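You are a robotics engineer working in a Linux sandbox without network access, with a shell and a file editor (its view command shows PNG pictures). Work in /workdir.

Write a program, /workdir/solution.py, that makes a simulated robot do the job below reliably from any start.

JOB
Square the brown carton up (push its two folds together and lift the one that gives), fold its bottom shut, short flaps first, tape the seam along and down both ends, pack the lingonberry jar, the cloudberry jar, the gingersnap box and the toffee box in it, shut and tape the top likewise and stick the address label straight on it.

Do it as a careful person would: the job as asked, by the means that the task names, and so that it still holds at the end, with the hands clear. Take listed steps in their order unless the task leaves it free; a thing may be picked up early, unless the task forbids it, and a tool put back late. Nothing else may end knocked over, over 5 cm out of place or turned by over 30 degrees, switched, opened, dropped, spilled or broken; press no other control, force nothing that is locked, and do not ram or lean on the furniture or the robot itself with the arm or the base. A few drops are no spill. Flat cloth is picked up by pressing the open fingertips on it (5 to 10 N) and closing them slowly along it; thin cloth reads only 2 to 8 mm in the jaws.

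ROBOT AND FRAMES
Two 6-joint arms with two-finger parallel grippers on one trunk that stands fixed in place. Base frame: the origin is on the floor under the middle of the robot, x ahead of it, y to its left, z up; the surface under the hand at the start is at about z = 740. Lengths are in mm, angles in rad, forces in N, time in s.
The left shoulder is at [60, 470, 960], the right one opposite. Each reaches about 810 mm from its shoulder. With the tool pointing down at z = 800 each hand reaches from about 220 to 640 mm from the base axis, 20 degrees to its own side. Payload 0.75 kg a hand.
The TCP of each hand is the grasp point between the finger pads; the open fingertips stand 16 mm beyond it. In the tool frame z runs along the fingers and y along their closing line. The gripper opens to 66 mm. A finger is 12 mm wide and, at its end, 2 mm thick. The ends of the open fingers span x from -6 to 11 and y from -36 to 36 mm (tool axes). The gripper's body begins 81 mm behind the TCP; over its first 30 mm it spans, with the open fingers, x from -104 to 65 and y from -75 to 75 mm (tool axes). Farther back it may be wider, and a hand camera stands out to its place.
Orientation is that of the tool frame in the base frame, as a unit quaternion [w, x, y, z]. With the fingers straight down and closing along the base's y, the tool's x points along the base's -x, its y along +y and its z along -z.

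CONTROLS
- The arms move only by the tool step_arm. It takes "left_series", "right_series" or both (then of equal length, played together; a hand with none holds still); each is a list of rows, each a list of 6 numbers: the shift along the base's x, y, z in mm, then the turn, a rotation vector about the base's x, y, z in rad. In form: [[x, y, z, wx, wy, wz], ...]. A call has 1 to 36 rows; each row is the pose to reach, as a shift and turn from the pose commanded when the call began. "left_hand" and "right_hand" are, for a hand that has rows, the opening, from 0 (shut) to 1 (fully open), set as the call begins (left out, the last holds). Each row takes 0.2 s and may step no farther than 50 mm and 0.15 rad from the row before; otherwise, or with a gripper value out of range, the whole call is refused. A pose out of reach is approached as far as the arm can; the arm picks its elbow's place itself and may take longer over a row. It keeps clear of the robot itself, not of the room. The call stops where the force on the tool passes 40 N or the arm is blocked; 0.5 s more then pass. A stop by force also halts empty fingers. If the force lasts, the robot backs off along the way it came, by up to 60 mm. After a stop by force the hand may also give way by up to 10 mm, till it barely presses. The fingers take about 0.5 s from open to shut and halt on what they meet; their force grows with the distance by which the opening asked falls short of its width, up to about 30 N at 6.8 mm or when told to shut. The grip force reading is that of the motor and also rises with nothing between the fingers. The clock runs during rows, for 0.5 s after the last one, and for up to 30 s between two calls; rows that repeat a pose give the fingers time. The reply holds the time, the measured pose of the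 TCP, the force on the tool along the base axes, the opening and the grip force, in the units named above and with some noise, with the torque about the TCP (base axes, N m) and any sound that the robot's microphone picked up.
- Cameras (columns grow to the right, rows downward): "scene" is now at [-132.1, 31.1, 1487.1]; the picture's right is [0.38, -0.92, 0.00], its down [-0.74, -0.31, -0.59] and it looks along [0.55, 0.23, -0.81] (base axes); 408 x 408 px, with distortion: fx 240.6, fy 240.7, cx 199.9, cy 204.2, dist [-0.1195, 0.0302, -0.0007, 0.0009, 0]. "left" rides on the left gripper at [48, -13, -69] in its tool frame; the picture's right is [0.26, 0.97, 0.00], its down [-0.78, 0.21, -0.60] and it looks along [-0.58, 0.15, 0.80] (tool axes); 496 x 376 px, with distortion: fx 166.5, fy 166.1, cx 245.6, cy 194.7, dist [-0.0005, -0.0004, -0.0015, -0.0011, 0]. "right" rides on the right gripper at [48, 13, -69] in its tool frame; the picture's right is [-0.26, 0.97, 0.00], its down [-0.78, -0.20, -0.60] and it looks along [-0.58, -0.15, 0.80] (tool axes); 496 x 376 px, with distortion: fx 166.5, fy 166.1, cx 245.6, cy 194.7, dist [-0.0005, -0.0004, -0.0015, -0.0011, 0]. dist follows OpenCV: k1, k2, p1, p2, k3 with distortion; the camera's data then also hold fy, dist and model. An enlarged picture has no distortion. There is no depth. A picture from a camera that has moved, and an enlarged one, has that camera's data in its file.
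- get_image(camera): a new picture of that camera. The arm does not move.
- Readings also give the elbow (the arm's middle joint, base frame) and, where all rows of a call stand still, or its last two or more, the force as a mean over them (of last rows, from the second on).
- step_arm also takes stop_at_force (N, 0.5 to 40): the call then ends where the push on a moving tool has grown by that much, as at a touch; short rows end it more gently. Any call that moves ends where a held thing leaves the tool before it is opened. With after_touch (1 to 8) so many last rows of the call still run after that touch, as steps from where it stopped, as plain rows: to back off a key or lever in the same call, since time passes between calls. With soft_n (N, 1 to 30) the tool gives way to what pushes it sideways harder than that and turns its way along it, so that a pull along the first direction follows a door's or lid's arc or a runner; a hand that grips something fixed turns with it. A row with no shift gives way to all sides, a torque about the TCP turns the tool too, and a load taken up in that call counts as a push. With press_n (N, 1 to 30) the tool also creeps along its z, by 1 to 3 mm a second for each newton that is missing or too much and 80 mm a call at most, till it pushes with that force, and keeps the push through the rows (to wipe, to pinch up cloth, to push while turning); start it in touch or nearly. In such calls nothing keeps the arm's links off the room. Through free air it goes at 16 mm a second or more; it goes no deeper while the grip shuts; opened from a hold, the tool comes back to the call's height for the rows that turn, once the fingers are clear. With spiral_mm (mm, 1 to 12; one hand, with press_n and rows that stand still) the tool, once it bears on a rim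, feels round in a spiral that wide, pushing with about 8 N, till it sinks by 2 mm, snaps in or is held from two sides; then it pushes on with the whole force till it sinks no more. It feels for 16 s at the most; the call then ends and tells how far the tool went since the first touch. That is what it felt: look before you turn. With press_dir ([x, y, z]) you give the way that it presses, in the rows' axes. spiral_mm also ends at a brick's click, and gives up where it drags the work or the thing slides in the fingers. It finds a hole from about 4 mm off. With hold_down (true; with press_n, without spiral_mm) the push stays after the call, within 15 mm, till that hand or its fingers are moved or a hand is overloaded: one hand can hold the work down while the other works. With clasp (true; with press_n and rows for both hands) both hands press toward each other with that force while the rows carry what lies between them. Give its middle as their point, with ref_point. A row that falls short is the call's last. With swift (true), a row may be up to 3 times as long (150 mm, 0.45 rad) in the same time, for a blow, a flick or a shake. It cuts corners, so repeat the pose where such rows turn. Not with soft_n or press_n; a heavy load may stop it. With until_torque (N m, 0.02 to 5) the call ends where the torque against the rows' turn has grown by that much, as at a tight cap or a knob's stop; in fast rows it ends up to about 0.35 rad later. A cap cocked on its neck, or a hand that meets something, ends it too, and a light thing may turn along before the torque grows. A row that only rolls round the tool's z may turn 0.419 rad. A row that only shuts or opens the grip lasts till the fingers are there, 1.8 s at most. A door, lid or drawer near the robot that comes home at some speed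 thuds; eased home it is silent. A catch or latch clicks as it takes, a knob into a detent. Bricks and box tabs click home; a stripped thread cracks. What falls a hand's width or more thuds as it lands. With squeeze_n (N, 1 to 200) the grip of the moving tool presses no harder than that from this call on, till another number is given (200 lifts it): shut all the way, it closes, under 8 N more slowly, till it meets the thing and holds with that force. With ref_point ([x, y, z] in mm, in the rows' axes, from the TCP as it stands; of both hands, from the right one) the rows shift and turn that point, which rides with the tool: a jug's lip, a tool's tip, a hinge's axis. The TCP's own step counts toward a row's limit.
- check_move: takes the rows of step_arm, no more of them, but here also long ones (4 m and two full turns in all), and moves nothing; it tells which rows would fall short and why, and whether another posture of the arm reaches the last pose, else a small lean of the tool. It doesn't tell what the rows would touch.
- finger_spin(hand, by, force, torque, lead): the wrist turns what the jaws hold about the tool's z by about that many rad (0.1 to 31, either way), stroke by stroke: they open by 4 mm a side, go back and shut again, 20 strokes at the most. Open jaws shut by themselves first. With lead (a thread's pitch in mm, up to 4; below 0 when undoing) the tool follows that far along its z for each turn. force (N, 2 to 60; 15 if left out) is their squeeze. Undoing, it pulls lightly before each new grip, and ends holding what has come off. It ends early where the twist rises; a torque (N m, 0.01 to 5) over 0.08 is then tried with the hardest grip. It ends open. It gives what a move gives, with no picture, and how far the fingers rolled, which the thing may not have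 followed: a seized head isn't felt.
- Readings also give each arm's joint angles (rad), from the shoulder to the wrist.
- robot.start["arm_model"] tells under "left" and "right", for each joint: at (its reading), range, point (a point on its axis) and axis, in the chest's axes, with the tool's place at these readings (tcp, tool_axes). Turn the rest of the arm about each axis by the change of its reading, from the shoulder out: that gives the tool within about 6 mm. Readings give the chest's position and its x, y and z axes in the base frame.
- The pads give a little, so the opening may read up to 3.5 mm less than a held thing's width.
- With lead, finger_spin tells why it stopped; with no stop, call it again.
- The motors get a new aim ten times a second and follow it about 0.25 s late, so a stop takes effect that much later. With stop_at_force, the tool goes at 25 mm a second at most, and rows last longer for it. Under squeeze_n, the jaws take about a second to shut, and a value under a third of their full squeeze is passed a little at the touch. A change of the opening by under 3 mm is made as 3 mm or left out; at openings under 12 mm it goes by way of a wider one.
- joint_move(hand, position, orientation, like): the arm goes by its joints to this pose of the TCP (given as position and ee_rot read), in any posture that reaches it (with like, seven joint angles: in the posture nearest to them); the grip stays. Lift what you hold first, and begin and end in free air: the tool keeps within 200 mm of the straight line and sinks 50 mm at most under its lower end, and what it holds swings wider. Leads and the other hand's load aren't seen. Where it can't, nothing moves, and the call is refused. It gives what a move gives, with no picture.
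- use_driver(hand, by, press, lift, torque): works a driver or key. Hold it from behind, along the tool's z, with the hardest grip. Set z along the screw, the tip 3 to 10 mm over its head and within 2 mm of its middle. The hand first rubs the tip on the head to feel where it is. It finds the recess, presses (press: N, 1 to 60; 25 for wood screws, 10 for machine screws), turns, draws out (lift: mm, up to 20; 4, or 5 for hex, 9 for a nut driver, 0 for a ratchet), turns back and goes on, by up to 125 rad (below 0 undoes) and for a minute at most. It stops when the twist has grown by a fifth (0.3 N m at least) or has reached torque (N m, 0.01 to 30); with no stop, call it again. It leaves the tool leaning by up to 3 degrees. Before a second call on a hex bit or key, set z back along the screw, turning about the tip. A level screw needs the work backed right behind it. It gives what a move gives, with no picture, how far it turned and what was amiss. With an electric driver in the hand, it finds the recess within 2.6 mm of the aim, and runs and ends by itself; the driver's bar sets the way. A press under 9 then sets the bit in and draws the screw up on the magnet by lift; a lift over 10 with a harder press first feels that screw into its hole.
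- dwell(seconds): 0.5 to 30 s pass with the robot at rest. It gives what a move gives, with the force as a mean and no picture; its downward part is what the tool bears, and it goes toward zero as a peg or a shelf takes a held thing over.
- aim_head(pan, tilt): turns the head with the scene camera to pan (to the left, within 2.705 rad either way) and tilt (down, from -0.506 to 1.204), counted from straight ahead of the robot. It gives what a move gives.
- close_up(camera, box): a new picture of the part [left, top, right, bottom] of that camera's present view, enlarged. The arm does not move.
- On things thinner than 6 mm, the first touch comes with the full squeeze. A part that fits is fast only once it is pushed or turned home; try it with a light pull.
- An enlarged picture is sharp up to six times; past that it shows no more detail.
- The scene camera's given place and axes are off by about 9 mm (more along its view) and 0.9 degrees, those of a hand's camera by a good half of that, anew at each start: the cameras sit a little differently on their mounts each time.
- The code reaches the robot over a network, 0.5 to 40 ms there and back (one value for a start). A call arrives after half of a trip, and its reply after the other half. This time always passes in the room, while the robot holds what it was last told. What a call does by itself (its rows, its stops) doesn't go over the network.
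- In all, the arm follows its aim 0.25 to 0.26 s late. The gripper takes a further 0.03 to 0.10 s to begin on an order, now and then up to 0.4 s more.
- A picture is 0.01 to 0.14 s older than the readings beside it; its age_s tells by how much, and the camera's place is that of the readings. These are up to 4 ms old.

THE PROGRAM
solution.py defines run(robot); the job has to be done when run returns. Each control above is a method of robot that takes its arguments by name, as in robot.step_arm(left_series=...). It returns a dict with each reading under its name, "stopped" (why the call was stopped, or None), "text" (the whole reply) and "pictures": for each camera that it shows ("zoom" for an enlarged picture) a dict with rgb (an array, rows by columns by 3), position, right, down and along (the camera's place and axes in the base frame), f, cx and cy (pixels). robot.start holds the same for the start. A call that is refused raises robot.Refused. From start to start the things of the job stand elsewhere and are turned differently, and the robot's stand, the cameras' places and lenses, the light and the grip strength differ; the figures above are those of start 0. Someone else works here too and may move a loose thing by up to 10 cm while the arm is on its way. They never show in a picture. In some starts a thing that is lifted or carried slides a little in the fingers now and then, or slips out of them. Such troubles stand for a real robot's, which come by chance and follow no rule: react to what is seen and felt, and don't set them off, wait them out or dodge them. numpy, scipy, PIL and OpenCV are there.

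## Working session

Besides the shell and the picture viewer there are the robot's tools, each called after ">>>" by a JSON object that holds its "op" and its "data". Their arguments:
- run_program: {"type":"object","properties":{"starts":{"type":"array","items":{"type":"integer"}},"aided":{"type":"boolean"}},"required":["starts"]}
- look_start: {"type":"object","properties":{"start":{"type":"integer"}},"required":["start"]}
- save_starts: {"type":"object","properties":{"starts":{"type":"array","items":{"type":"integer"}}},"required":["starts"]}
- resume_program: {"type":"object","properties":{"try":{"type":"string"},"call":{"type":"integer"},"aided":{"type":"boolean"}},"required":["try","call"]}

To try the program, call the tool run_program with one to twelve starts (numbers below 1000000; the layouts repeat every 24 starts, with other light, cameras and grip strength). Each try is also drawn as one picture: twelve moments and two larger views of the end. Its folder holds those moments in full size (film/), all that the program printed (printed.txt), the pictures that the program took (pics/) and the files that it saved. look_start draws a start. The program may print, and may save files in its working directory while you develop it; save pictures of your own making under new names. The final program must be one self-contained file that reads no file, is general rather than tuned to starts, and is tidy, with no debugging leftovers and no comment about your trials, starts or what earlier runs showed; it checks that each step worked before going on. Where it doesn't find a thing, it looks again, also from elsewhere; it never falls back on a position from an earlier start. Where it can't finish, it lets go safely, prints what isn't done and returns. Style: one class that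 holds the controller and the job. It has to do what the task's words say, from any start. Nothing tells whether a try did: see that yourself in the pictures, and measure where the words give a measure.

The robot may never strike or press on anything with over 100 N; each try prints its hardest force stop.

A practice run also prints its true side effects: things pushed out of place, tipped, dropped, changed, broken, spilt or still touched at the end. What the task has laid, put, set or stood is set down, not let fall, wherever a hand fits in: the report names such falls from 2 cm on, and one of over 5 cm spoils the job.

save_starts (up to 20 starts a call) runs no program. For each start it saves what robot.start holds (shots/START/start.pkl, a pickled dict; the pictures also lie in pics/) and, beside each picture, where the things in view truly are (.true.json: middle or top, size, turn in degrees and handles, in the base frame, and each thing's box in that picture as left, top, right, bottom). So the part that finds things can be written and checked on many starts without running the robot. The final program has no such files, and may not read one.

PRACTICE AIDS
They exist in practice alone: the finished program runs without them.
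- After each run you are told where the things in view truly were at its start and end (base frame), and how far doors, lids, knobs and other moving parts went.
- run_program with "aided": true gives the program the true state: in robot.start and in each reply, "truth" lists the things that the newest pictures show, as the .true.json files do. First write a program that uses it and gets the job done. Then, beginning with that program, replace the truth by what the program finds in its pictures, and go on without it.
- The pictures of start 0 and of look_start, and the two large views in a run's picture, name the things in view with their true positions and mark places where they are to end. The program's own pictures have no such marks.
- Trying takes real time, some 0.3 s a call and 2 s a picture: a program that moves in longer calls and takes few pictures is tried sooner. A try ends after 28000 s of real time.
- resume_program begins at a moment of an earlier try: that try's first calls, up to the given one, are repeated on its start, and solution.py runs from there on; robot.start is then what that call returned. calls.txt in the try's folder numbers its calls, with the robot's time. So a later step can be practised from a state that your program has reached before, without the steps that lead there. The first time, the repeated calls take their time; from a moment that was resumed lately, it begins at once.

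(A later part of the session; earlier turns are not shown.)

```bash
cd /workdir; cat dev/c1_motion.py; cat dev/dev.py; cat dev/e29.py; cat dev/mk.py
```

```text
class Motion:
    SAG = vec(0, -3.3, -1.1, 0, 0, 0) / 1000              # rad for each N m of the arm's weight
    RUB = vec(2.2, 7.0, 7.5, 3.0, 3.0, 2.6) / 1000        # rad that a joint trails its command
    RUB_LOADED = vec(0, 1.5, 0, 0, 0, 0) / 1000           # and more for each N m

    def init_motion(self, robot):
        self.robot = robot
        self.reading = robot.start
        self.joint_error = {h: np.zeros(6) for h in HANDS}
        self.mount_error = {c: np.zeros(6) for c in HANDS + ('scene',)}
        self.aim, self.sent, self.slack, self.trim = {}, {}, {}, {}
        self.load = {h: None for h in HANDS}
        for hand in HANDS:
            self.restart(hand)
            self.resync(hand)

    # ------------------------------------------------------------------ arms

    def call(self, name, **arguments):
        reply = getattr(self.robot, name)(**arguments)
        if 'left_position' in reply:
            self.reading = reply
        return reply

    def read_joints(self, hand):
        return np.delete(np.array(self.reading[hand + '_joint angles'], float), 2)

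    def joints(self, hand):
        return self.read_joints(hand) + self.joint_error[hand]

    def pose(self, hand):
        return forward(hand, self.joints(hand))

    def aimed(self, hand):
        return forward(hand, self.aim[hand])

    def width(self, hand):
        return self.reading[hand + '_gripper_width']

    def restart(self, hand):
        """Take the arm's present pose as the commanded one."""
        self.aim[hand] = self.joints(hand)
        self.sent[hand] = self.read_joints(hand)
        self.slack[hand] = np.zeros(6)
        self.trim[hand] = np.zeros(6)

    def resync(self, hand):
        """In free air: reckon the commanded pose anew from the reading."""
        self.aim[hand] = self.joints(hand)
        self.trim[hand] = np.zeros(6)
        self.sent[hand] = self.order(hand, self.aim[hand])

    def order(self, hand, q):
        """The joint command that brings the soft, rubbing joints to the true angles q."""
        self.slack[hand] = np.clip(self.slack[hand] + (q - self.aim[hand]) / 0.002, -1, 1)
        self.trim[hand] = self.trim[hand] * np.exp(-np.abs(q - self.aim[hand]) / 0.08)
        self.aim[hand] = q
        weight = joint_loads(hand, q)
        rubbing = self.slack[hand] * (self.RUB + self.RUB_LOADED * np.abs(weight))
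        return q - self.joint_error[hand] + self.SAG * weight + rubbing + self.trim[hand]

    def send(self, orders, grips=None, **options):
        """Play lists of joint commands; says whether the arms went through without a stop."""
        hands = list(orders)
        last = {h: self.sent[h] for h in hands}
        rows = []
        for step in zip(*orders.values()):
            step = dict(zip(hands, step))
            parts = max(self.row_count(h, last[h], step[h], 46, 0.135) for h in hands)
            rows += [{h: last[h] + (step[h] - last[h]) * (k + 1) / parts for h in hands} for k in range(parts)]
            last = step
        while rows:
            series = {h: [] for h in hands}
            begin = {h: forward(h, self.sent[h]) for h in hands}
            count = 0
            for row in rows[:36]:
                poses = {h: forward(h, row[h]) for h in hands}
                turns = {h: turn_of(poses[h][1] @ begin[h][1].T) for h in hands}
                if max(np.linalg.norm(t) for t in turns.values()) > 2.8:
                    break
                for h in hands:
                    series[h].append([float(v) for v in (*(poses[h][0] - begin[h][0]), *turns[h])])
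                count += 1
            arguments = {h + '_series': series[h] for h in hands}
            arguments.update({h + '_hand': float(np.clip(w / 66.0, 0, 1)) for h, w in (grips or {}).items()})
            if self.call('step_arm', **arguments, **options)['stopped']:
                for h in hands:
                    self.restart(h)
                return False
            self.sent.update(rows[count - 1])
            rows = rows[count:]
        return True

    @staticmethod
    def row_count(hand, q0, q1, stride, swing):
        (p0, r0), (p1, r1) = forward(hand, q0), forward(hand, q1)
        return max(1, math.ceil(max(np.linalg.norm(p1 - p0) / stride, np.linalg.norm(turn_of(r1 @ r0.T)) / swing)))

    def play(self, tracks, grips=None, rest=0, **options):
        """Play lists of true joint angles, one list a hand; the shorter list waits at its end."""
        length = max(len(t) for t in tracks.values()) + rest
        orders = {h: [self.order(h, t[min(i, len(t) - 1)]) for i in range(length)] for h, t in tracks.items()}
        return self.send(orders, grips, **options)

    def trace(self, paths, stride=20.0, swing=0.09, start=None):
        """Joint tracks along straight lines through poses (position, axes), the hands in step."""
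        q = {h: (start or self.aim)[h] for h in paths}
        here = {h: forward(h, q[h]) for h in paths}
        tracks = {h: [] for h in paths}
        for i in range(max(len(p) for p in paths.values())):
            goal = {h: p[min(i, len(p) - 1)] for h, p in paths.items()}
            shift = {h: goal[h][0] - here[h][0] for h in paths}
            spin = {h: turn_of(goal[h][1] @ here[h][1].T) for h in paths}
            count = max(1, *(math.ceil(max(np.linalg.norm(shift[h]) / stride, np.linalg.norm(spin[h]) / swing) - 1e-6)
                             for h in paths))
            for h in paths:
                for k in range(1, count + 1):
                    found = inverse(h, here[h][0] + shift[h] * k / count, turn(spin[h] * k / count) @ here[h][1], q[h])
                    if found is None or np.abs(found - q[h]).max() > 1.0:
                        raise Failed(f'the {h} hand cannot reach {np.round(goal[h][0])}')
                    q[h] = found
                    tracks[h].append(found)
            here = goal
        return tracks

    def follow(self, paths, stride=20.0, swing=0.09, grips=None, **options):
        return self.play(self.trace(paths, stride, swing), grips, **options)

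    def move(self, hand, position, axes=None, grip=None, **options):
        axes = self.aimed(hand)[1] if axes is None else axes
        return self.follow({hand: [(position, axes)]}, grips=None if grip is None else {hand: grip}, **options)

    def shift(self, hand, by, **options):
        return self.move(hand, self.aimed(hand)[0] + by, **options)

    def grip(self, grips, rows=3, **options):
        return self.send({h: [self.sent[h]] * rows for h in grips}, grips, **options)

    def swing(self, goals, grips=None, pace=1.0):
        """Go to joint angles through free air."""
        tracks = {}
        for hand, q in goals.items():
            way = [self.aim[hand] + (q - self.aim[hand]) * s for s in np.linspace(0, 1, 9)]
            count = sum(self.row_count(hand, a, b, 4.0 * pace, 0.012 * pace) for a, b in zip(way, way[1:])) // 10 + 2
            count = max(count, math.ceil(np.abs(q - way[0]).max() / 0.13 / pace))
            tracks[hand] = [way[0] + (q - way[0]) * (1 - (1 - s)**1.3) for s in np.linspace(0, 1, count + 1)[1:]]
        return self.play(tracks, grips)

    def best_start(self, hand, path):
        """The posture at a path's first pose from which the path is easiest to follow."""
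        rated = []
        for q in postures(hand, *path[0]):
            try:
                track = np.array([q] + self.trace({hand: path}, start={hand: q})[hand])
            except Failed:
                continue
            rated.append((np.abs(track[:, [3, 5]]).max() + 0.2 * np.abs(q - self.aim[hand]).sum(), tuple(q)))
        if not rated:
            raise Failed(f'the {hand} hand cannot reach {np.round(path[0][0])}')
        return np.array(min(rated)[1])

    def swing_to(self, goals, grips=None, pace=1.0):
        return self.swing({h: self.best_start(h, g if isinstance(g, list) else [g]) for h, g in goals.items()}, grips, pace)

    def lag(self, hand):
        """How far the TCP is behind its aim."""
        return self.aimed(hand)[0] - self.pose(hand)[0]

    def settle(self, *hands, within=1.0):
        """In free air: take out what is left between aim and reading."""
        for _ in range(3):
            off = [h for h in hands if np.linalg.norm(self.lag(h)) > within
                   or np.abs(self.aim[h] - self.joints(h)).max() > 0.012 * within]
            if not off:
                return
            orders = {}
            for h in off:
                miss = self.aim[h] - self.joints(h)
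                moving = np.abs(miss) > 0.0012
                self.trim[h] = self.trim[h] + np.where(moving, miss, 0)
                self.slack[h] = np.where(moving, np.sign(miss), self.slack[h])
                orders[h] = [self.order(h, self.aim[h])] * 2
            self.send(orders)

    # --------------------------------------------------------------- cameras

    def corrected(self, camera, picture, q=None, joint_error=None, mount=None):
        """A picture with its camera's true place."""
        mount = self.mount_error[camera] if mount is None else mount
        if camera == 'scene':
            axes = np.column_stack([picture['right'], picture['down'], picture['along']])
            return displaced(picture, picture['position'] + axes @ mount[:3], axes @ turn(mount[3:]) @ axes.T)
        q = self.read_joints(camera) if q is None else q
        joint_error = self.joint_error[camera] if joint_error is None else joint_error
        (p0, r0), (p1, r1) = forward(camera, q), forward(camera, q + joint_error)
        return displaced(picture, p1 + r1 @ (r0.T @ (picture['position'] - p0) + mount[:3]), r1 @ turn(mount[3:]) @ r0.T)

    def picture(self, camera):
        return self.call('get_image', camera=camera)['pictures'][camera]

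    def enlarged(self, camera, box):
        return self.call('close_up', camera=camera, box=[int(round(v)) for v in box])['pictures']['zoom']

import pickle, time, json, os
np.set_printoptions(precision=1, suppress=True, linewidth=170)
class Dev:
    n=0
    def call(self,name,**k):
        self.n+=1
        r=super().call(name,**k)
        if not hasattr(self,'truth'): self.truth={}
        self.take_truth(r)
        if name=='step_arm': self.heard=' '.join(l for l in r['text'].split('\n') if l.startswith('heard'))
        if r.get('stopped'): print('STOP',self.n,r['stopped'])
        for l in r['text'].split('\n'):
            if not l.startswith(('time_s','left_','right_','chest','head pan','left joints','right joints','picture','truth','taken','stops so far','stopped in')) and 'times; it has' not in l and l.strip() and name!='check_move': print('  >>',self.n,l[:200])
        return r
    def take_truth(self,r):
        if r.get('truth'):
            self.fresh=set()
            for t in r['truth']:
                k=t['name'].replace('brown carton ','').replace('brown ',''); self.truth[k]=t; self.fresh.add(k)
    def show(self,*hs,tag=''):
        for h in hs:
            p,R=self.pose(h)
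            print(self.n,tag,h[0],'p',p,'lag',self.lag(h),'rot',np.degrees(turn_of(self.aimed(h)[1]@R.T)),'F',np.round(self.reading[h+'_ft_force']),'w',self.width(h),self.reading[h+'_gripper_force'])
    def cs(self,tag=''):
        ab=lambda k:''.join(w[:2] if i==0 else w[0].upper() for i,w in enumerate(k.split()))
        c=self.truth.get('carton') if 'carton' in self.fresh else None
        print(self.n,tag,'%.0fs'%self.reading['time_s'],c and (c['centre'],c['yaw'],c['tilt']),' '.join('%s=%d'%(ab(k),t['now']) for k,t in sorted(self.truth.items()) if 'now' in t and k in self.fresh))
    def dump(self,name):
        pickle.dump({k:v for k,v in self.__dict__.items() if k not in('robot','reading')},open(name+'.pkl','wb')); print('saved',name,'at call',self.n)
    def snap(self,P,span=450,name=None):
        """scene close-up around a point"""
        if getattr(self,'head',None)!=tuple(self.reading['head pan, tilt']) or not hasattr(self,'ov'):
            self.ov=self.picture('scene'); self.head=tuple(self.reading['head pan, tilt'])
        v=self.corrected('scene',self.ov); u=project(v,P)[0]; r=span/2*v['f']/np.linalg.norm(P-v['position'])
        u=np.clip(u,r+1,407-r)
        z=self.corrected('scene',self.enlarged('scene',(u[0]-r,u[1]-r,u[0]+r,u[1]+r)))
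        if name: cv2.imwrite('s%03d_%s.png'%(self.n,name),z['rgb'][...,::-1])
        return z

tcp=lambda tip,R:(tip-16*R[:,2],R)
def gun(roller,travel,theta,dip=0,pinch=vec(-38,-18,-7)):
    t=rz(travel)[:,0]; c,s=math.cos(math.radians(theta)),math.sin(math.radians(theta))
    x=-c*UP-s*t; y=-c*t+s*UP; G=np.column_stack([x,y,np.cross(x,y)])
    return roller+G@(pinch-vec(141.5,-50.5,0)), G@ry(-dip)@DOWN
def gun_truth(b):
    g=b.truth['blue tape gun']
    if not g['handles']: return vec(0,0,0),np.eye(3)
    C=vec(*g['centre']); d=unit(vec(*g['handles'][0])-C); y=b.pose('right')[1][:,1]
    z=unit(np.cross(-d,y)); G=np.column_stack([-d,np.cross(z,-d),z])@rz(-math.degrees(math.atan2(18,94)))
    return C+G@vec(141.5,-50.5,0),G
def gun_show(b,tag=''):
    r,G=gun_truth(b); p,R=b.pose('right')
    print('    roller',r,'in hand',R.T@(r-p),'twist',np.degrees(turn_of(R.T@G@DOWN)),'qlag',(b.aim['right']-b.joints('right'))*1000,[ (k,v) for k,v in b.truth.items() if 'tape' in k and 'gun' not in k])
def at(point,R,local): return point-R@np.asarray(local,float),R
def cframe(b):
    c=b.truth['carton']; O=vec(*c['centre'][:2],TABLE); Rc=rz(c['yaw']); return (lambda x,y,z:O+Rc@vec(x,y,z)),c['yaw']
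def cpose(b):
    """carton axes (x along the long walls, y toward the top flaps, z from front wall to back wall) and the front wall's centre"""
    T=b.truth; c=vec(*T['carton']['centre']); g=lambda k:vec(*T[k]['centre'])
    return c
def flaps(b,tag=''):
    b.picture('scene'); b.cs(tag)
def sframe(b):
    """standing carton: W(x along, y across, z) about its middle"""
    c=b.truth['carton']; yaw=c['yaw']; t=b.truth['right wall']['now'] if 'right wall' in b.fresh else b.truth['left wall']['now']
    up=1 if c['centre'][2]>830 else -1
    O=vec(*c['centre'][:2],TABLE)+rz(yaw)@vec(70*math.cos(math.radians(t)),up*71.75,0)
    return (lambda x,y,z:O+rz(yaw)@vec(x,y,z)),yaw
def gun_grasp(b):
    b.picture('scene')
    if type(b.robot).__name__=='Mock': return getattr(b,'grasp',None) or (vec(-159,-31,111),ry(38.3)@DOWN)
    r,G=gun_truth(b); p,R=b.pose('right'); b.grasp=(R.T@(r-p),R.T@G); return b.grasp
def gun2(grasp,roller,travel,theta):
    t=rz(travel)[:,0]; c,s=math.cos(math.radians(theta)),math.sin(math.radians(theta))
    x=-c*UP-s*t; y=-c*t+s*UP; R=np.column_stack([x,y,np.cross(x,y)])@grasp[1].T
    return roller-R@grasp[0],R
def gun_rel(b,W,yaw,tag=''):
    r,G=gun_truth(b); p,R=b.pose('right'); Y=rz(yaw); T=b.truth; g=Y.T@G
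    print(b.n,tag,'roller',Y.T@(r-W(0,0,0)),'phi %.0f side %.0f skew %.0f'%(math.degrees(math.atan2(g[0,0],-g[2,0])),math.degrees(math.asin(g[2,2])),math.degrees(math.asin(g[0,2]))),'inhand',R.T@(r-p),'lag',b.lag('right'),'F',np.round(Y.T@b.reading['right_ft_force']),'w',b.width('right'),'| cart',T['carton']['centre'],T['carton']['yaw'],T['carton']['tilt'],[T[k+' bottom flap']['now'] for k in('front','back')],[(k,v) for k,v in T.items() if 'tape' in k and 'gun' not in k])
def run(robot):
    b=B(robot); b.picture('scene'); W,yaw=sframe(b); Y=rz(yaw)
    def H(i,lift=0,dip=40,y=0):
        return {h:at(W(s*(103.5-i),y,152+lift),Y@tool(0 if s<0 else 180,dip),(-6,0,16)) for h,s in(('left',-1),('right',1))}
    Q=lambda L:{h:[x[h] for x in L] for h in HANDS}
    def rep(tag):
        b.picture('scene'); T=b.truth; print(b.n,tag,T['carton']['centre'],T['carton']['yaw'],T['carton']['tilt'],'lag',Y.T@b.lag('left'),Y.T@b.lag('right'),'F',Y.T@b.reading['left_ft_force'],Y.T@b.reading['right_ft_force'])
    for dip in(20,8,0):
        b.swing_to(Q([H(-30,0,dip),H(10,20,dip)]),pace=.6); b.follow(Q([H(-10,0,dip)]),stride=8); b.settle(*HANDS)
        b.follow(Q([H(8,0,dip)]),stride=3,rest=2); rep('dip%d'%dip)
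        b.follow(Q([H(8,15,dip)]),stride=5,rest=2); rep('   lift'); b.call('dwell',seconds=2); rep('   later')
        b.follow(Q([H(8,0,dip)]),stride=5); b.follow(Q([H(-30,0,dip)]),stride=8); b.picture('scene'); W,yaw=sframe(b); Y=rz(yaw)
#!/usr/bin/env python3
"""mk.py exp.py [state.pkl]: builds ../solution.py for an experiment"""
import sys,glob,base64,zlib,re,py_compile
src=''.join(open(f).read() for f in sorted(glob.glob('/workdir/dev/c[0-9]*.py')))
classes=[c for c in re.findall(r'^class (\w+):',src,re.M)]
src+='\n'+open('/workdir/dev/dev.py').read()
src+='\nclass B(Dev,%s):\n    def __init__(self,robot):\n        self.truth={}; self.fresh=set(); self.init_motion(robot)\n        if STATE:\n            st=pickle.load(open(STATE,"rb")); self.__dict__.update(st)\n            if "aim" not in st: [(self.restart(h),self.resync(h)) for h in HANDS]\n        self.take_truth(robot.start)\n'%','.join(classes[::-1])
src+='import base64,zlib\nSTATE=%r\n'%(__import__('os').path.abspath(sys.argv[2]) if len(sys.argv)>2 else None)
src+=open(sys.argv[1]).read()
open('/workdir/solution.py','w').write(src); py_compile.compile('/workdir/solution.py',doraise=True)
```

>>> {"op": "resume_program", "data": {"try": "041_start8", "call": 182, "aided": true}}

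```text
start 8: the program ran to its end; ended at 327 s after 42 calls; force stops 2, the hardest at 40 N; side effects: none; picture: runs/043_start8/film.png
truly, at the start (base frame, mm): brown carton middle [442.0, -133.0, 742.0], turned -89.0 degrees; lingonberry jar middle [321.0, 153.0, 781.0], turned 87.0 degrees; brown carton inside top [398.0, -134.0, 813.0], turned -89.0 degrees; cloudberry jar middle [327.0, 263.0, 781.0], turned 87.0 degrees; gingersnap box middle [408.0, 148.0, 768.0], turned 87.0 degrees; toffee box middle [414.0, 258.0, 765.0], turned 87.0 degrees; address label middle [518.0, 76.0, 815.0], turned -84.0 degrees; preserve board middle [366.0, 206.0, 744.0], turned 87.0 degrees; label feeder middle [544.0, 79.0, 777.0], turned -84.0 degrees; brown carton left bottom flap middle [360.0, -105.0, 748.0], turned to 0.0 degrees (shut 90.0, open 0.0); brown carton front bottom flap middle [356.0, -135.0, 742.0], turned to 0.0 degrees (shut 90.0, open 0.0); brown carton back bottom flap middle [359.0, -275.0, 751.0], turned to 0.0 degrees (shut 90.0, open 0.0); brown carton left wall middle [442.0, -103.0, 748.0], turned to 2.0 degrees (shut 90.0, open 0.0); brown carton back wall middle [445.0, -273.0, 751.0], turned to 178.0 degrees (shut 90.0, open 0.0); brown carton left top flap middle [524.0, -102.0, 748.0], turned to 0.0 degrees (shut 90.0, open 0.0); brown carton front top flap middle [529.0, -132.0, 742.0], turned to 0.0 degrees (shut 90.0, open 0.0)
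truly, at the end (base frame, mm): brown carton middle [248.0, -134.0, 861.0], turned -86.0 degrees; lingonberry jar middle [321.0, 153.0, 781.0], turned 87.0 degrees; brown carton inside top [320.0, -129.0, 906.0], turned -86.0 degrees; cloudberry jar middle [327.0, 263.0, 781.0], turned 87.0 degrees; gingersnap box middle [408.0, 148.0, 768.0], turned 87.0 degrees; toffee box middle [414.0, 258.0, 765.0], turned 87.0 degrees; address label middle [518.0, 76.0, 815.0], turned -84.0 degrees; brown carton right wall middle [327.0, -229.0, 861.0], turned to 90.8 degrees (shut 90.0, open 0.0); brown carton left wall middle [313.0, -26.0, 861.0], turned to 90.8 degrees (shut 90.0, open 0.0); brown carton left bottom flap middle [316.0, -61.0, 905.0], turned to 95.6 degrees (shut 90.0, open 0.0); brown carton right bottom flap middle [324.0, -194.0, 906.0], turned to 94.2 degrees (shut 90.0, open 0.0); brown carton right top flap middle [327.0, -229.0, 779.0], turned to -0.0 degrees (shut 90.0, open 0.0); brown carton left top flap middle [313.0, -26.0, 779.0], turned to 0.0 degrees (shut 90.0, open 0.0); brown carton front bottom flap middle [284.0, -131.0, 912.0], turned to 90.2 degrees (shut 90.0, open 0.0); brown carton back bottom flap middle [356.0, -124.0, 912.0], turned to 90.5 degrees (shut 90.0, open 0.0); brown carton back wall middle [391.0, -122.0, 861.0], turned to 89.2 degrees (shut 90.0, open 0.0)
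truly, parts that move: brown carton left bottom flap turns from 90 (shut) to 0 (open) degrees: 0 at the start, 0 to 97 on the way, 95.6 at the end; brown carton front bottom flap turns from 90 (shut) to 0 (open) degrees: 0 at the start, 0 to 90.5 on the way, 90.2 at the end; brown carton back bottom flap turns from 90 (shut) to 0 (open) degrees: 0 at the start, 0 to 90.7 on the way, 90.5 at the end; brown carton left wall turns from 90 (shut) to 0 (open) degrees: 2 at the start, 2 to 90.9 on the way, 90.8 at the end; brown carton back wall turns from 90 (shut) to 0 (open) degrees: 178 at the start, 89.2 to 178 on the way, 89.2 at the end; brown carton left top flap turns from 90 (shut) to 0 (open) degrees: 0 at the start, 0 to 0 on the way, 0 at the end; brown carton front top flap turns from 90 (shut) to 0 (open) degrees: 0 at the start, -2.8 to 1.1 on the way, -0.3 at the end; brown carton right wall turns from 90 (shut) to 0 (open) degrees: 90.8 at the start, 90.8 to 90.8 on the way, 90.8 at the end
190 dip20 [243.0, -134.0, 861.0] -84.0 90 lag [ 5.7 -3.   8.1] [-8.1 -0.8  2.6] F [-26.5  -3.8   3.5] [14.8 -2.   4.4]
192    lift [243.0, -134.0, 862.0] -84.0 90 lag [ 5.5 -3.1 10.4] [-8.4 -1.7  4.8] F [-17.2   0.1  -9. ] [16.1  0.1 -7.3]
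194    later [243.0, -134.0, 861.0] -84.0 90 lag [ 5.2 -3.9  9.4] [-8.5 -2.1  4.1] F [-17.1   0.9  -9.3] [16.3  1.6 -7.8]
STOP 203 stopped in row 8 (left hand): the force on the tool passed its limit at 40 N (the readings are from after the stop); the commanded pose is now the measured one
204 dip8 [249.0, -134.0, 861.0] -85.0 90 lag [0. 0. 0.] [0. 0. 0.] F [-3.6 -0.5  1.8] [0.7 0.4 0.3]
206    lift [251.0, -135.0, 876.0] -85.0 90 lag [ 5.9 -9.4  1. ] [-10.3  -5.6  -0.3] F [-22.8   0.9  -9.1] [24.4  6.5 -9.3]
208    later [251.0, -134.0, 877.0] -85.0 90 lag [  6.  -10.3  -0.3] [-10.3  -5.4  -0.8] F [-22.7   1.6  -7.8] [24.5  5.1 -8.6]
STOP 216 stopped in row 8 (left hand): the force on the tool passed its limit at 40 N (the readings are from after the stop); the commanded pose is now the measured one
217 dip0 [251.0, -134.0, 861.0] -86.0 90 lag [0. 0. 0.] [0. 0. 0.] F [-0.7 -0.5  0.5] [-0.5  0.4  0.3]
219    lift [256.0, -134.0, 877.0] -88.0 90 lag [  6.3 -15.5  -1.4] [-11.5  -6.8  -2.1] F [-19.9   6.6 -11.2] [ 27.6   6.7 -11.6]
221    later [255.0, -134.0, 877.0] -87.0 90 lag [  6.5 -13.8  -1.5] [-11.5  -6.3  -1.6] F [-19.3   4.8 -11. ] [ 25.5   5.9 -11.1]
```

```bash
cd /workdir/dev; for f in e11 e13 e19 e22 e23; do echo "#### $f"; cat $f.py; done; cat c2_cal.py
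```

```text
#### e11
def run(robot):
    b=B(robot); b.picture('scene'); W,yaw=cframe(b)
    cs=lambda t:(math.cos(math.radians(t)),math.sin(math.radians(t)))
    L=lambda x,z,dl:at(W(x-17*cs(dl)[1],0,z),tool(yaw,dl),(11,0,16))
    Rr=lambda x,z:at(W(x,0,z),tool(yaw+180,55),(-6,0,16))
    C=lambda t,i:Rr(100+140*cs(t)[0]-i,4+140*cs(t)[1])
    def ang(tag):
        b.picture('scene'); print(b.n,tag,'t',b.truth['left wall']['now'],b.truth['carton']['tilt'],'lag',b.lag('left'),b.lag('right'))
    b.swing_to({'left':L(-112,100,62),'right':Rr(252,100)},{'left':66,'right':66})
    b.follow({'left':[L(-110,12,62)],'right':[Rr(250,20)]})
    b.follow({'left':[L(-110,0,62),L(-97,0,62)],'right':[Rr(248,9),Rr(243,9)]},stride=6); b.show(*HANDS)
    b.follow({'right':[C(2,5),C(10,6)]},stride=3)
    for i in (18,22,26,30,34):
        ok=b.follow({'right':[C(10,i)]},stride=3,rest=2); ang(i)
        if b.truth['left wall']['now']>5 or not ok: break
    T=np.linspace(15,80,16)
    b.follow({'right':[C(t,np.interp(t,[10,35,60],[i,7,2])) for t in T],'left':[L(-97-np.interp(t,[45,88],[0,5]),1,np.interp(t,[30,80],[62,35])) for t in T]},stride=12); ang('80')
    b.dump('t80')
    def back(t): 
        b.follow({'right':[C(u,2) for u in np.arange(t,20,-8)]+[C(20,-10)]},stride=15); ang('rel')
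    def up(t):
        u0=b.truth['left wall']['now']
        b.follow({'right':[C(u0,-15)]+[C(u,3) for u in np.linspace(u0,t,10)]},stride=12); ang('up')
    def rel(): b.follow({'right':[(b.aimed('right')[0]+rz(yaw)@vec(150,0,0),b.aimed('right')[1])]},stride=15); ang('rel')
    rel(); up(80); rel(); up(80); b.call('dwell',seconds=20); ang('held'); rel()
    up(92); b.snap(W(0,0,50),520,'t92'); rel()
    up(105); b.snap(W(0,0,50),520,'t105'); rel(); b.snap(W(0,0,50),520,'rel')
    b.dump('rel')
#### e13
def run(robot):
    b=B(robot); O=vec(395,-168,TABLE); yaw=-88; W=lambda x,y,z:O+rz(yaw)@vec(x,y,z)
    cs=lambda t:vec(math.cos(math.radians(t)),0,math.sin(math.radians(t)))
    def P(t,al,s2,dl,dr,i=3):
        Bp=vec(100,0,4); u=cs(t-al); n=cs(t-al+90)
        l=Bp+200*cs(180-al)+11*u+(3.5-i)*n; r=Bp+s2*u-(3.5-i-3.5)*n
        return at(W(*l),tool(yaw,dl),(-6,0,16)),at(W(*r),tool(yaw+180,dr),(-6,0,16))
    def go(L,**k):
        return b.follow({'left':[x[0] for x in L],'right':[x[1] for x in L]},**k)
    def ang(tag):
        b.picture('scene'); print(b.n,tag,'t',b.truth['left wall']['now'],b.truth['carton']['tilt'],'lag',b.lag('left'),b.lag('right'))
    def Q(t): return P(t,np.interp(t,[110,150],[0,32]),np.interp(t,[115,135],[140,130]),np.interp(t,[112,150],[35,15]),55)
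    for t in (90,100,110,120,130,140,148):
        ok=go([Q(t-5),Q(t)],stride=6); ang(t)
        if t in(120,148): b.snap(W(0,0,90),560,'t%d'%t)
        if not ok: break
    for u in np.arange(t-15,80,-15):
        go([Q(u)],stride=8); ang(u)
    b.follow({'left':[(b.aimed('left')[0]+vec(0,25,30),b.aimed('left')[1])],'right':[(b.aimed('right')[0]+vec(0,-40,20),b.aimed('right')[1])]}); ang('rel')
    b.snap(W(0,0,50),520,'rel'); b.call('dwell',seconds=30); ang('later'); b.dump('sq')
#### e19
def run(robot):
    b=B(robot); b.picture('scene'); W,yaw=cframe(b); Y=rz(yaw); t=b.truth['left wall']['now']
    R0=Y@ry(90-t)@tool(90,48); G=vec(101.7+56/math.tan(math.radians(t)),-100,60); piv=vec(0,121,0)
    def P(r,lift=12): return W(*(piv+rx(-r)@(G-piv)+vec(-60*r/90,-245*r/90,lift))),rz(r/18)@Y@rx(-r)@Y.T@R0
    p0=P(0,0)[0]; seq=[P(0,0)]+[P(r) for r in np.linspace(7.5,90,12)]+[P(90,0)]
    b.follow({h:[(b.aimed(h)[0]+vec(0,s*40,130),b.aimed(h)[1])] for h,s in zip(HANDS,(1,-1))})
    b.park('left')
    pre=[(p0-70*R0[:,2]+vec(0,0,90),R0),(p0-60*R0[:,2],R0),(p0-45*R0[:,2],R0)]
    b.swing_to({'right':pre+seq},{'right':30}); b.follow({'right':pre}); b.settle('right'); b.follow({'right':[P(0,0)]},stride=8)
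    b.grip({'right':0}); b.follow({'right':seq[:-1]},stride=15); b.picture('scene'); b.cs(); b.follow({'right':seq[-1:]},stride=4); b.picture('scene'); b.cs()
    b.grip({'right':30}); p,R=b.aimed('right'); b.follow({'right':[(p+vec(0,0,25),R),(p+vec(0,0,65),ry(-25)@R)]}); b.park('right'); b.snap(W(0,0,120),560,'z'); b.cs()
    b.dump('st')
    if type(robot).__name__=='Mock': b.truth['carton'].update(centre=[262,-110,861],yaw=-83)
    W,yaw=sframe(b); print(W(0,0,0),yaw)
    def F(th,r,dip=65):
        c,s=math.cos(math.radians(th)),math.sin(math.radians(th)); x,z=r*s-3.5*c,r*c+3.5*s
        loc=(-6,0,16) if th<180-dip-25 else (11,0,16)
        n=vec(-c,0,s); R=tool(0,dip); loc=min(((-6,0,16),(11,0,16)),key=lambda l:n@R@vec(*l))
        return {h:at(W(sg*(100-x),0,168+z),tool(yaw+(0 if sg<0 else 180),dip),loc) for h,sg in (('left',-1),('right',1))}
    def Q(L): return {h:[x[h] for x in L] for h in HANDS}
    def up(d,z): return {h:(p+vec(0,0,z),R) for h,(p,R) in d.items()}
    b.swing_to(Q([up(F(-25,50,55),60)]),{'left':50,'right':50}); b.follow(Q([F(-25,50,55)]))
    def ang(tag): b.picture('scene'); b.cs(tag); print('    ',b.lag('left'),b.lag('right'))
    b.follow(Q([F(a,50,55) for a in (-10,0,15,30,45)]),stride=8); ang(45)
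    b.follow(Q([F(a,50,55) for a in (30,15,0,-10)]),stride=12); ang('rel')
    b.follow(Q([F(a,50,55) for a in (0,15,30,45,60)]+[F(75,45,60),F(90,40,65)]),stride=8); ang(90); b.snap(W(0,0,170),450,'f90')
    b.follow(Q([F(75,45,60)]+[F(a,50,55) for a in (60,45,30,15)]),stride=12); ang('rel')
    b.follow(Q([F(a,50,55) for a in (30,45,60)]+[F(75,45,60),F(90,35,65),F(105,28,68),F(120,22,70)]),stride=8); ang(120)
    b.follow(Q([F(140,20,70)]),stride=4); ang(140); b.snap(W(0,0,170),450,'f135')
    b.follow(Q([F(90,25,70),F(45,50,60),up(F(30,50,55),50)]),stride=12); ang('rel'); b.snap(W(0,0,170),450,'rel')
    b.dump('sf')
#### e22
def run(robot):
    b=B(robot); b.picture('scene'); W,yaw=sframe(b)
    def F(th,r,dip=58):
        c,s=math.cos(math.radians(th)),math.sin(math.radians(th)); x,z=r*s-3.5*c,r*c+3.5*s; o={}
        for h,sg in (('left',-1),('right',1)):
            R=tool(0,dip,90*sg); up=np.sign(R[2,1]); n=vec(-c,0,s); loc=min(((2.5,33*up,16),(2.5,35*up,16)),key=lambda l:n@R@vec(*l))
            o[h]=at(W(sg*(100-x),0,168+z),rz(yaw+(0 if sg<0 else 180))@R,loc)
        return o
    def Q(L): return {h:[x[h] for x in L] for h in HANDS}
    def up(d,z): return {h:(p+vec(0,0,z),R) for h,(p,R) in d.items()}
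    def ang(tag):
        b.picture('scene'); T=b.truth; print(b.n,tag,[T[k+' bottom flap']['now'] for k in('left','right','front','back')],T['right wall']['now'],T['carton']['centre'],T['carton']['yaw'],b.lag('left'),b.lag('right'))
    def rel(): b.follow(Q([F(110,45,62),F(80,45,60),F(40,50)]),stride=12); ang('rel')
    seq=[F(a,52) for a in (-10,0,15,30,45,60,75,90)]+[F(105,50,60),F(120,50,63),F(135,50,66)]
    print(seq[0]['left'][1][:,0],seq[0]['right'][1][:,0])
    b.swing_to(Q([up(F(-25,52),60)]+seq),{'left':66,'right':66}); b.follow(Q([F(-25,52)]))
    b.follow(Q(seq[:8]),stride=10); ang(90); b.follow(Q(seq[8:]),stride=8); ang(135); b.snap(W(0,0,170),450,'d135')
    for a in (145,155,165):
        ok=b.follow(Q([F(a,50,70)]),stride=4); ang(a)
        if not ok or abs(b.lag('right')[1])>12: break
    b.snap(W(0,0,170),450,'deep'); b.call('dwell',seconds=6); rel()
    b.follow(Q([up(F(20,50),50)])); b.snap(W(0,0,170),450,'end'); b.dump('sf')
#### e23
def run(robot):
    b=B(robot); b.picture('scene'); W,yaw=sframe(b); print(W(0,0,0),yaw)
    def F(th,r,dip=50):
        c,s=math.cos(math.radians(th)),math.sin(math.radians(th)); y,z=r*s-3.5*c,r*c+3.5*s
        R=tool(25,dip); n=vec(0,-c,s); loc=min([(x,w,16) for x in(-6,11) for w in(-3,3)],key=lambda l:n@R@vec(*l))
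        return {h:at(W(sg*8,sg*(70-y),171.5+z),tool(yaw+25+(0 if sg<0 else 180),dip),loc) for h,sg in (('left',-1),('right',1))}
    def Q(L): return {h:[x[h] for x in L] for h in HANDS}
    def up(d,z): return {h:(p+vec(0,0,z),R) for h,(p,R) in d.items()}
    def ang(tag):
        b.picture('scene'); T=b.truth; print(b.n,tag,[T[k+' bottom flap']['now'] for k in('left','right','front','back')],T['right wall']['now'],T['carton']['centre'],T['carton']['yaw'],T['carton']['tilt'],b.lag('left'),b.lag('right'))
    b.follow({h:[(b.aimed(h)[0]+vec(0,s*30,30),b.aimed(h)[1])] for h,s in zip(HANDS,(1,-1))})
    b.swing_to(Q([up(F(-25,55),60)]),{'left':0,'right':0}); b.follow(Q([F(-25,55)]))
    b.follow(Q([F(a,55) for a in(-5,10,25,45)]),stride=8); ang(45)
    b.follow(Q([F(60,50),F(75,45),F(90,42)]),stride=8); ang(90); b.follow(Q([F(95,42)]),stride=3); ang(95); b.snap(W(0,0,170),450,'l90')
    b.call('dwell',seconds=5)
    b.follow(Q([F(70,45),F(45,50),up(F(30,55),50)]),stride=12); ang('rel')
    b.follow({h:[(b.aimed(h)[0]+vec(0,s*100,30),b.aimed(h)[1])] for h,s in zip(HANDS,(1,-1))})
    W,yaw=sframe(b)
    # left straddles
    Lp=lambda x,z,dip=45:at(W(x,0,175+z),tool(yaw,dip),(11,0,16))
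    b.follow({'left':[Lp(-20,70)]},grips={'left':66})
    g=b.truth['blue tape gun']; print(g); G=vec(*g['centre']); Rg=rz(g['yaw']); R=tool(g['yaw'])
    H=G+Rg@vec(-38,-18,-3)
    b.swing_to({'right':(H+150*UP,R)},{'right':45}); b.move('right',H+40*UP); b.settle('right'); b.move('right',H); b.show('right')
    b.grip({'right':0},5); b.show('right')
    b.shift('right',vec(0,0,30),stride=10,rest=2); b.show('right')
    b.shift('right',vec(0,0,220),stride=15,rest=2); b.show('right'); b.resync('right')
    tr=yaw+180
    b.swing_to({'right':[gun(W(220,0,200),tr,0),gun(W(120,0,120),tr,0),gun(W(-100,0,190),tr,0)]},pace=.6); b.show('right'); b.snap(W(160,0,250),600,'gun'); gun_show(b)
    b.follow({'left':[Lp(-20,20),Lp(-20,0)]},stride=6); ang('hold'); b.follow({'left':[Lp(-20,-3)]},stride=6); ang('hold'); b.show('left'); b.snap(W(0,0,170),450,'hold')
    b.dump('hold')

class Calib:
    MAP_ORIGIN, MAP_STEP, MAP_SIZE = vec(900, 720, TABLE), 1.5, (1040, 480)

    # ----------------------------------------------------------- calibration

    def table_map(self, view):
        return resample(view, self.MAP_ORIGIN, vec(0, -self.MAP_STEP, 0), vec(-self.MAP_STEP, 0, 0), self.MAP_SIZE)

    def map_points(self, pixels):
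        return self.MAP_ORIGIN - self.MAP_STEP * np.column_stack([pixels[:, 1], pixels[:, 0], 0 * pixels[:, 0]])

    @staticmethod
    def grain(image):
        """The wood's pattern without the shading, and where there is wood."""
        f = image.astype(np.float32) + 4
        wood = (f[..., 0] > 1.08 * f[..., 1]) & (f[..., 1] > 1.05 * f[..., 2]) & (f[..., 0] > 35)
        wood = cv2.erode(wood.astype(np.uint8), np.ones((5, 5), np.uint8)).astype(np.float32)
        level = np.log(f[..., 1] + f[..., 2]) * wood
        fine, coarse = (cv2.GaussianBlur(level, (0, 0), s) / (cv2.GaussianBlur(wood, (0, 0), s) + 1e-4) for s in (1, 6))
        return np.clip(fine - coarse, -0.1, 0.1) * wood, wood

    def match_grain(self, reference, view, search):
        """Pixels of a hand's picture, and the points of the table's map that they show."""
        pattern, wood = self.grain(self.table_map(view))
        half, pairs = 14, []
        edge = half + search
        for v in range(edge, self.MAP_SIZE[1] - edge, 12):
            for u in range(edge, self.MAP_SIZE[0] - edge, 12):
                patch = np.s_[v - half:v + half + 1, u - half:u + half + 1]
                away = self.MAP_ORIGIN - self.MAP_STEP * vec(v, u, 0) - view['position']
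                if math.hypot(away[0], away[1]) > -1.8 * away[2] or wood[patch].mean() < 0.95:
                    continue
                score = cv2.matchTemplate(reference[v - edge:v + edge + 1, u - edge:u + edge + 1], pattern[patch],
                                          cv2.TM_CCOEFF_NORMED)
                _, best, _, (i, j) = cv2.minMaxLoc(score)
                if best < 0.55 or not (0 < i < 2 * search and 0 < j < 2 * search):
                    continue
                bend_u, bend_v = 2 * best - score[j, i - 1] - score[j, i + 1], 2 * best - score[j - 1, i] - score[j + 1, i]
                if min(bend_u, bend_v) > 0.01:
                    pairs.append((u, v, u + i - search + (score[j, i + 1] - score[j, i - 1]) / (2 * bend_u),
                                  v + j - search + (score[j + 1, i] - score[j - 1, i]) / (2 * bend_v)))
        return np.array(pairs, float).reshape(-1, 4)

    def register(self, reference, view, search):
        """Tie a hand's picture to the table's map: pixels and map points, or None."""
        x = np.zeros(6)
        for reach in (search, 8, 4):
            current = displaced(view, view['position'] + x[:3], turn(x[3:]))
            pairs = self.match_grain(reference, current, reach)
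            if len(pairs) < 12:
                return None
            pixels, points = project(current, self.map_points(pairs[:, :2])), self.map_points(pairs[:, 2:])
            good = np.ones(len(pairs), bool)
            if reach == search:
                good = cv2.estimateAffine2D(pairs[:, :2].copy(), pairs[:, 2:].copy(), ransacReprojThreshold=3)[1][:, 0] > 0

            def misses(x, keep):
                return project(displaced(view, view['position'] + x[:3], turn(x[3:])), points[keep]) - pixels[keep]

            x = least_squares(lambda x: np.r_[misses(x, good).ravel(), x[:3] / 30, x[3:] / 0.1], x, loss='cauchy',
                              f_scale=0.6, x_scale=[1, 1, 1, 0.004, 0.004, 0.004]).x
        good = np.linalg.norm(misses(x, slice(None)), axis=1) < 1.0
        if good.sum() < max(14, 0.5 * len(good)):
            return None
        keep = np.flatnonzero(good)[np.linspace(0, good.sum() - 1, min(30, good.sum())).astype(int)]
        return pixels[keep], points[keep]

    def adjust(self, overview, ties):
        """Fit the joints' and the cameras' errors to all the ties between the hands' pictures and the overview."""
        spread = np.r_[6, 6, 14, [0.011] * 3, *[np.r_[0.02, 0.015, 0.015, [0.04] * 3, 4, 4, 6, [0.007] * 3]] * 2]

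        def misses(x):
            scene = self.corrected('scene', overview, mount=x[:6])
            out = [x / spread]
            for hand, picture, q, pixels, scene_pixels in ties:
                own = x[6:18] if hand == 'left' else x[18:]
                view = self.corrected(hand, picture, q, own[:6], own[6:])
                out.append((project(view, on_level(scene, scene_pixels, TABLE)) - pixels).ravel() / 3)
            return np.concatenate(out)

        first = np.r_[self.mount_error['scene'], *[np.r_[self.joint_error[h], self.mount_error[h]] for h in HANDS]]
        fit = least_squares(misses, first, loss='soft_l1', f_scale=0.5, x_scale=spread)
        self.mount_error['scene'] = fit.x[:6]
        for hand, own in zip(HANDS, (fit.x[6:18], fit.x[18:])):
            self.aim[hand] = self.aim[hand] + own[:6] - self.joint_error[hand]
            self.joint_error[hand], self.mount_error[hand] = own[:6], own[6:]
        return 3 * np.median(np.abs(fit.fun[len(spread):]))

    def park(self, *hands):
        self.swing_to({h: (vec(300, 520 if h == 'left' else -520, 1090), DOWN) for h in hands})

    def calibrate(self):
        """The hands' cameras and the head's camera look at the same wood from several postures."""
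        self.park(*HANDS)
        self.call('aim_head', pan=0.0, tilt=0.85)
        overview = self.picture('scene')
        self.tiles = []
        mosaic = np.zeros(self.MAP_SIZE[::-1] + (3,), np.uint8)
        for y in (380, -30, -440):
            u, v = project(overview, vec(470, y, TABLE))[0]
            u = np.clip(u, 63, overview['rgb'].shape[1] - 63)
            self.tiles.append(self.enlarged('scene', (u - 62, v - 62, u + 62, v + 62)))
            part = self.table_map(self.tiles[-1])
            seen = cv2.erode(part.max(axis=2), np.ones((5, 5), np.uint8)) > 0
            mosaic[seen] = part[seen]
        reference, _ = self.grain(mosaic)
        ties = []
        postures = ((420, 440, 960, 0, 85, 0), (430, 330, 940, 50, 60, 10), (400, 400, 930, 30, 70, 95),
                    (330, 190, 940, 85, 65, 60), (400, 170, 930, 65, 50, -20), (470, 300, 920, 20, 55, -85),
                    (500, 450, 900, -20, 65, -60), (380, 330, 910, 80, 95, 0), (420, 260, 930, 95, 35, 100))
        for x, y, z, heading, dip, roll in postures:
            self.swing_to({h: (vec(x, s * y, z), tool(-s * heading, dip, s * roll)) for h, s in zip(HANDS, (1, -1))})
            for hand in HANDS:
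                picture = self.picture(hand)
                known = any(t[0] == hand for t in ties)
                guess = self.corrected(hand, picture)
                drift = self.corrected('scene', overview)
                centre = np.r_[guess['position'][:2], TABLE]
                offset = on_level(overview, project(drift, centre), TABLE)[0] - centre
                guess['position'] = guess['position'] + offset
                found = self.register(reference, guess, 20 if known else 40)
                print(hand, None if found is None else len(found[0]))
                if found is not None:
                    ties.append((hand, picture, self.read_joints(hand), found[0], project(overview, found[1])))
            if ties:
                miss = self.adjust(overview, ties)
        self.ties, self.overview = ties, overview
        print('miss', miss)
        if min(sum(t[0] == h for t in ties) for h in HANDS) < 4 or miss > 2.0:
            raise Failed('the hands could not be calibrated on the table')
```

```bash
cd /workdir/dev; cat lay.py; cat mock.py; cat e28.py; python3 lay.py
```

```text
import json,numpy as np,cv2,math,pickle
from c0_geom import *
def things(i):
    th={}
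    for c in('scene','left','right'):
        for t in json.load(open(f'/workdir/shots/{i}/pics/000_{c}.true.json'))['things']: th[t['name']]=t
    return th
if __name__=='__main__':
    ims=[]
    for i in range(24):
        th=things(i); im=np.full((250,420,3),255,np.uint8)
        px=lambda p:(int(190-p[1]/4),int(245-p[0]/3.6))
        px=lambda p:(int(180-p[1]/3.8),int(245-p[0]/3.8))
        def rect(c,yaw,x0,x1,y0,y1,col):
            cv2.polylines(im,[np.array([px(vec(*c)+rz(yaw)@vec(x,y,0)) for x,y in((x0,y0),(x1,y0),(x1,y1),(x0,y1))])],True,col,1,cv2.LINE_AA)
        s=''
        for k,t in th.items():
            if k=='brown carton': rect(t['centre'],t['yaw'],-100,240,-120,120,(0,80,160))
            elif k=='blue tape gun':
                rect(t['centre'],t['yaw'],-153,-14,-29,-7,(255,0,0)); cv2.circle(im,px(vec(*t['centre'])+rz(t['yaw'])@vec(40,8,0)),14,(0,140,255)); rect(t['centre'],t['yaw'],90,153,-62,-20,(255,0,0))
            elif 'carton' in k or 'shirt' in k or 'size' not in t or 'centre' not in t: continue
            else: a,b=t['size'][:2]; rect(t['centre'],t['yaw'],-a/2,a/2,-b/2,b/2,(0,0,0))
            if k in('brown carton','blue tape gun','label feeder','preserve board','parcel leaflet'): s+=' %s(%d,%d,%d)'%(k.split()[-1][:4],*t['centre'][:2],t['yaw'])
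        for y in(470,-470): cv2.circle(im,px((60,y)),4,(0,0,255),-1); cv2.circle(im,px((60,y)),int(600/3.8),(200,200,255))
        cv2.putText(im,str(i),(5,20),0,.7,(0,120,0),2); cv2.rectangle(im,(0,0),(419,249),(0,0,0)); ims.append(im); print(i,s)
    cv2.imwrite('/workdir/pics/m.png',np.vstack([np.hstack(ims[r*4:r*4+4]) for r in range(6)]))
#!/usr/bin/env python3
"""kinematic dry run of ../solution.py: mock.py START [state.pkl]"""
import sys,pickle,json,runpy,os,io,contextlib,traceback
import numpy as np
from c0_geom import *
class Refused(Exception): pass
class Mock:
    Refused=Refused
    def __init__(s,i,st):
        s.start=pickle.load(open(f'/workdir/shots/{i}/start.pkl','rb')); th={}
        for c in('scene','left','right'):
            for t in json.load(open(f'/workdir/shots/{i}/pics/000_{c}.true.json'))['things']: th[t['name']]=t
        if i==8: th['blue tape gun']={'name':'blue tape gun','centre':[427,-540,769],'yaw':-9,'tilt':0,'foot_top_z':[0,0],'handles':[]}
        if st and st.get('truth'): th.update({t['name']:t for t in st['truth'].values()})
        s.start['truth']=list(th.values()); s.r=dict(s.start); s.pics=s.start['pictures']; s.t=0
        s.q={h:np.delete(np.array(s.r[h+'_joint angles']),2) for h in HANDS}
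        if st and 'sent' in st:
            s.q=dict(st['sent']); s.start=s.rep()
    def rep(s):
        r=dict(s.r); r['time_s']=s.t; r['text']=''
        for h in HANDS: r[h+'_joint angles']=list(np.insert(s.q[h],2,0)); r[h+'_position']=list(forward(h,s.q[h])[0])
        return r
    def step_arm(s,**k):
        n=0
        for h in HANDS:
            if h+'_hand' in k: s.r[h+'_gripper_width']=66*k[h+'_hand']
            if h+'_series' not in k: continue
            p,R=forward(h,s.q[h]); n=len(k[h+'_series']); last=np.zeros(3),np.eye(3)
            for row in k[h+'_series']:
                T=turn(row[3:]); assert np.linalg.norm(row[:3]-last[0])<=50 and np.linalg.norm(turn_of(T@last[1].T))<=.15,'row too long'
                last=np.array(row[:3]),T
                q=min(postures(h,p+row[:3],T@R,0),key=lambda q:np.abs(q-s.q[h]).sum(),default=None)
                if q is None: print('MOCK unreachable',h,p+row[:3],file=sys.stderr)
                else: s.q[h]=q
        s.t+=.2*n+.5
        return s.rep()
    def get_image(s,camera): return {**s.rep(),'pictures':s.pics}
    def close_up(s,camera,box): return {'text':'','stopped':None,'pictures':{'zoom':s.pics[camera]}}
    def aim_head(s,pan,tilt): return s.rep()
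    def dwell(s,seconds): s.t+=seconds; return s.rep()
os.makedirs('/tmp/mock',exist_ok=True); 
g=runpy.run_path('/workdir/solution.py'); os.chdir('/tmp/mock')
m=Mock(int(sys.argv[1]),pickle.load(open(g['STATE'],'rb')) if g.get('STATE') else None)
o=io.StringIO()
try:
    with contextlib.redirect_stdout(o): g['run'](m)
    print('mock ok, %.0f s'%m.t)
except Exception: print(o.getvalue()[-600:]); traceback.print_exc(limit=-5)
def run(robot):
    b=B(robot); g=gun_grasp(b); W,yaw=sframe(b); Y=rz(yaw)
    Gd=rz(-11); R=Gd@g[1].T; P=lambda z:(vec(425,-547,769+z)+Gd@vec(141.5,-50.5,0)-R@g[0],R)
    b.park('left'); q=b.best_start('right',[P(30),P(0)]); print(np.degrees(q),np.degrees(b.aim['right'])); b.swing({'right':q+vec(0,-.7,0,0,.5,0)},pace=.6); b.swing({'right':q},pace=.4); b.follow({'right':[P(2)]},stride=4); b.grip({'right':45})
    b.swing({'right':b.aim['right']+vec(0,-.5,0,0,0,0)},pace=.5); b.resync('right'); b.picture('scene'); print(b.truth['blue tape gun'])
    c0=vec(0,-35,125)
    def H(r,i,lift=0,dy=0):
        o={}
        # height that keeps the lowest edge at `lift`
        low=min((rx(-r)@(vec(0,y,z)-c0))[2] for y in(-73.5,73.5) for z in(0,175))
        c=vec(0,c0[1]+dy,-low+lift)
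        for h,s in(('left',-1),('right',1)):
            R=Y@rx(-(r-45))@tool(0 if s<0 else 180,52)
            o[h]=at(W(*(c+vec(s*(103.5-i),0,0))),R,(-6,0,16))
        return o
    Q=lambda L:{h:[x[h] for x in L] for h in HANDS}
    def rep(tag,snap=True):
        if snap: b.snap(W(0,0,120),520,tag)
        else: b.picture('scene')
        T=b.truth; print(b.n,tag,T['carton']['centre'],T['carton']['yaw'],T['carton']['tilt'],b.lag('left'),b.lag('right'))
    seq=[H(r,8,10,60*r/90) for r in np.linspace(0,90,13)]
    b.swing_to(Q([H(0,-40,60),H(0,-10)]+seq),{'left':45,'right':45}); b.follow(Q([H(0,-30),H(0,-10)])); b.settle(*HANDS); b.dump('pre')
    b.follow(Q([H(0,8)]),stride=4,rest=2); rep('clasp')
    b.follow(Q(seq[:1]),stride=4); rep('lift',0)
    b.follow(Q(seq[:5]),stride=10); rep('r30')
    b.follow(Q(seq[5:9]),stride=10); rep('r60')
    b.follow(Q(seq[9:]),stride=10); rep('r90')
    b.follow(Q([H(90,8,0,60)]),stride=4); rep('down',0)
    b.follow(Q([H(90,-20,0,60),H(90,-40,80,60)]),stride=8); rep('off'); b.dump('lying')
0  cart(310,-20,-90) gun(330,-360,5) boar(273,386,-98) feed(460,280,-90)
1  cart(383,-115,-77) feed(532,216,-88) boar(336,253,110)
2  cart(416,-94,-120) boar(339,227,-94) feed(533,149,-106)
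3  cart(407,-109,-109) boar(345,166,-89) feed(544,108,-86)
4  cart(468,2,-96) feed(532,255,-78) boar(343,313,-86)
5  cart(440,-160,-99) boar(390,273,-86) feed(560,130,-90)
6  cart(388,-152,-80) boar(340,136,-87)
7  cart(352,-208,-103) boar(314,81,-94)
8  cart(442,-133,-89) boar(366,206,87) feed(544,79,-84)
9  cart(360,-170,-90) boar(333,135,88)
10  cart(390,-224,-64) boar(306,93,-93) feed(484,93,-87)
11  cart(335,-137,-113) feed(452,139,-93) boar(271,134,-89)
12  cart(307,-50,-79) boar(280,388,83)
13  cart(348,-205,-83) boar(342,57,94) feed(530,107,-87)
14  cart(413,-78,-80) boar(364,239,-87) feed(553,262,-111)
15  cart(337,-141,-82) boar(353,151,-84)
16  cart(347,-225,-119) boar(286,55,-89) feed(499,21,-78)
17  cart(320,-175,-73) boar(286,139,-87) feed(470,100,-115)
18  cart(403,-3,-100) boar(330,292,-89)
19  cart(380,26,-79) boar(278,304,-88)
20  cart(438,-160,-75) boar(389,137,-93) feed(563,180,-87)
21  boar(435,114,-97) feed(618,40,-81)
22  cart(380,-128,-105) boar(309,171,-76) feed(543,111,-119)
23  cart(467,-70,-73) boar(337,289,-89) feed(522,193,-103)
```

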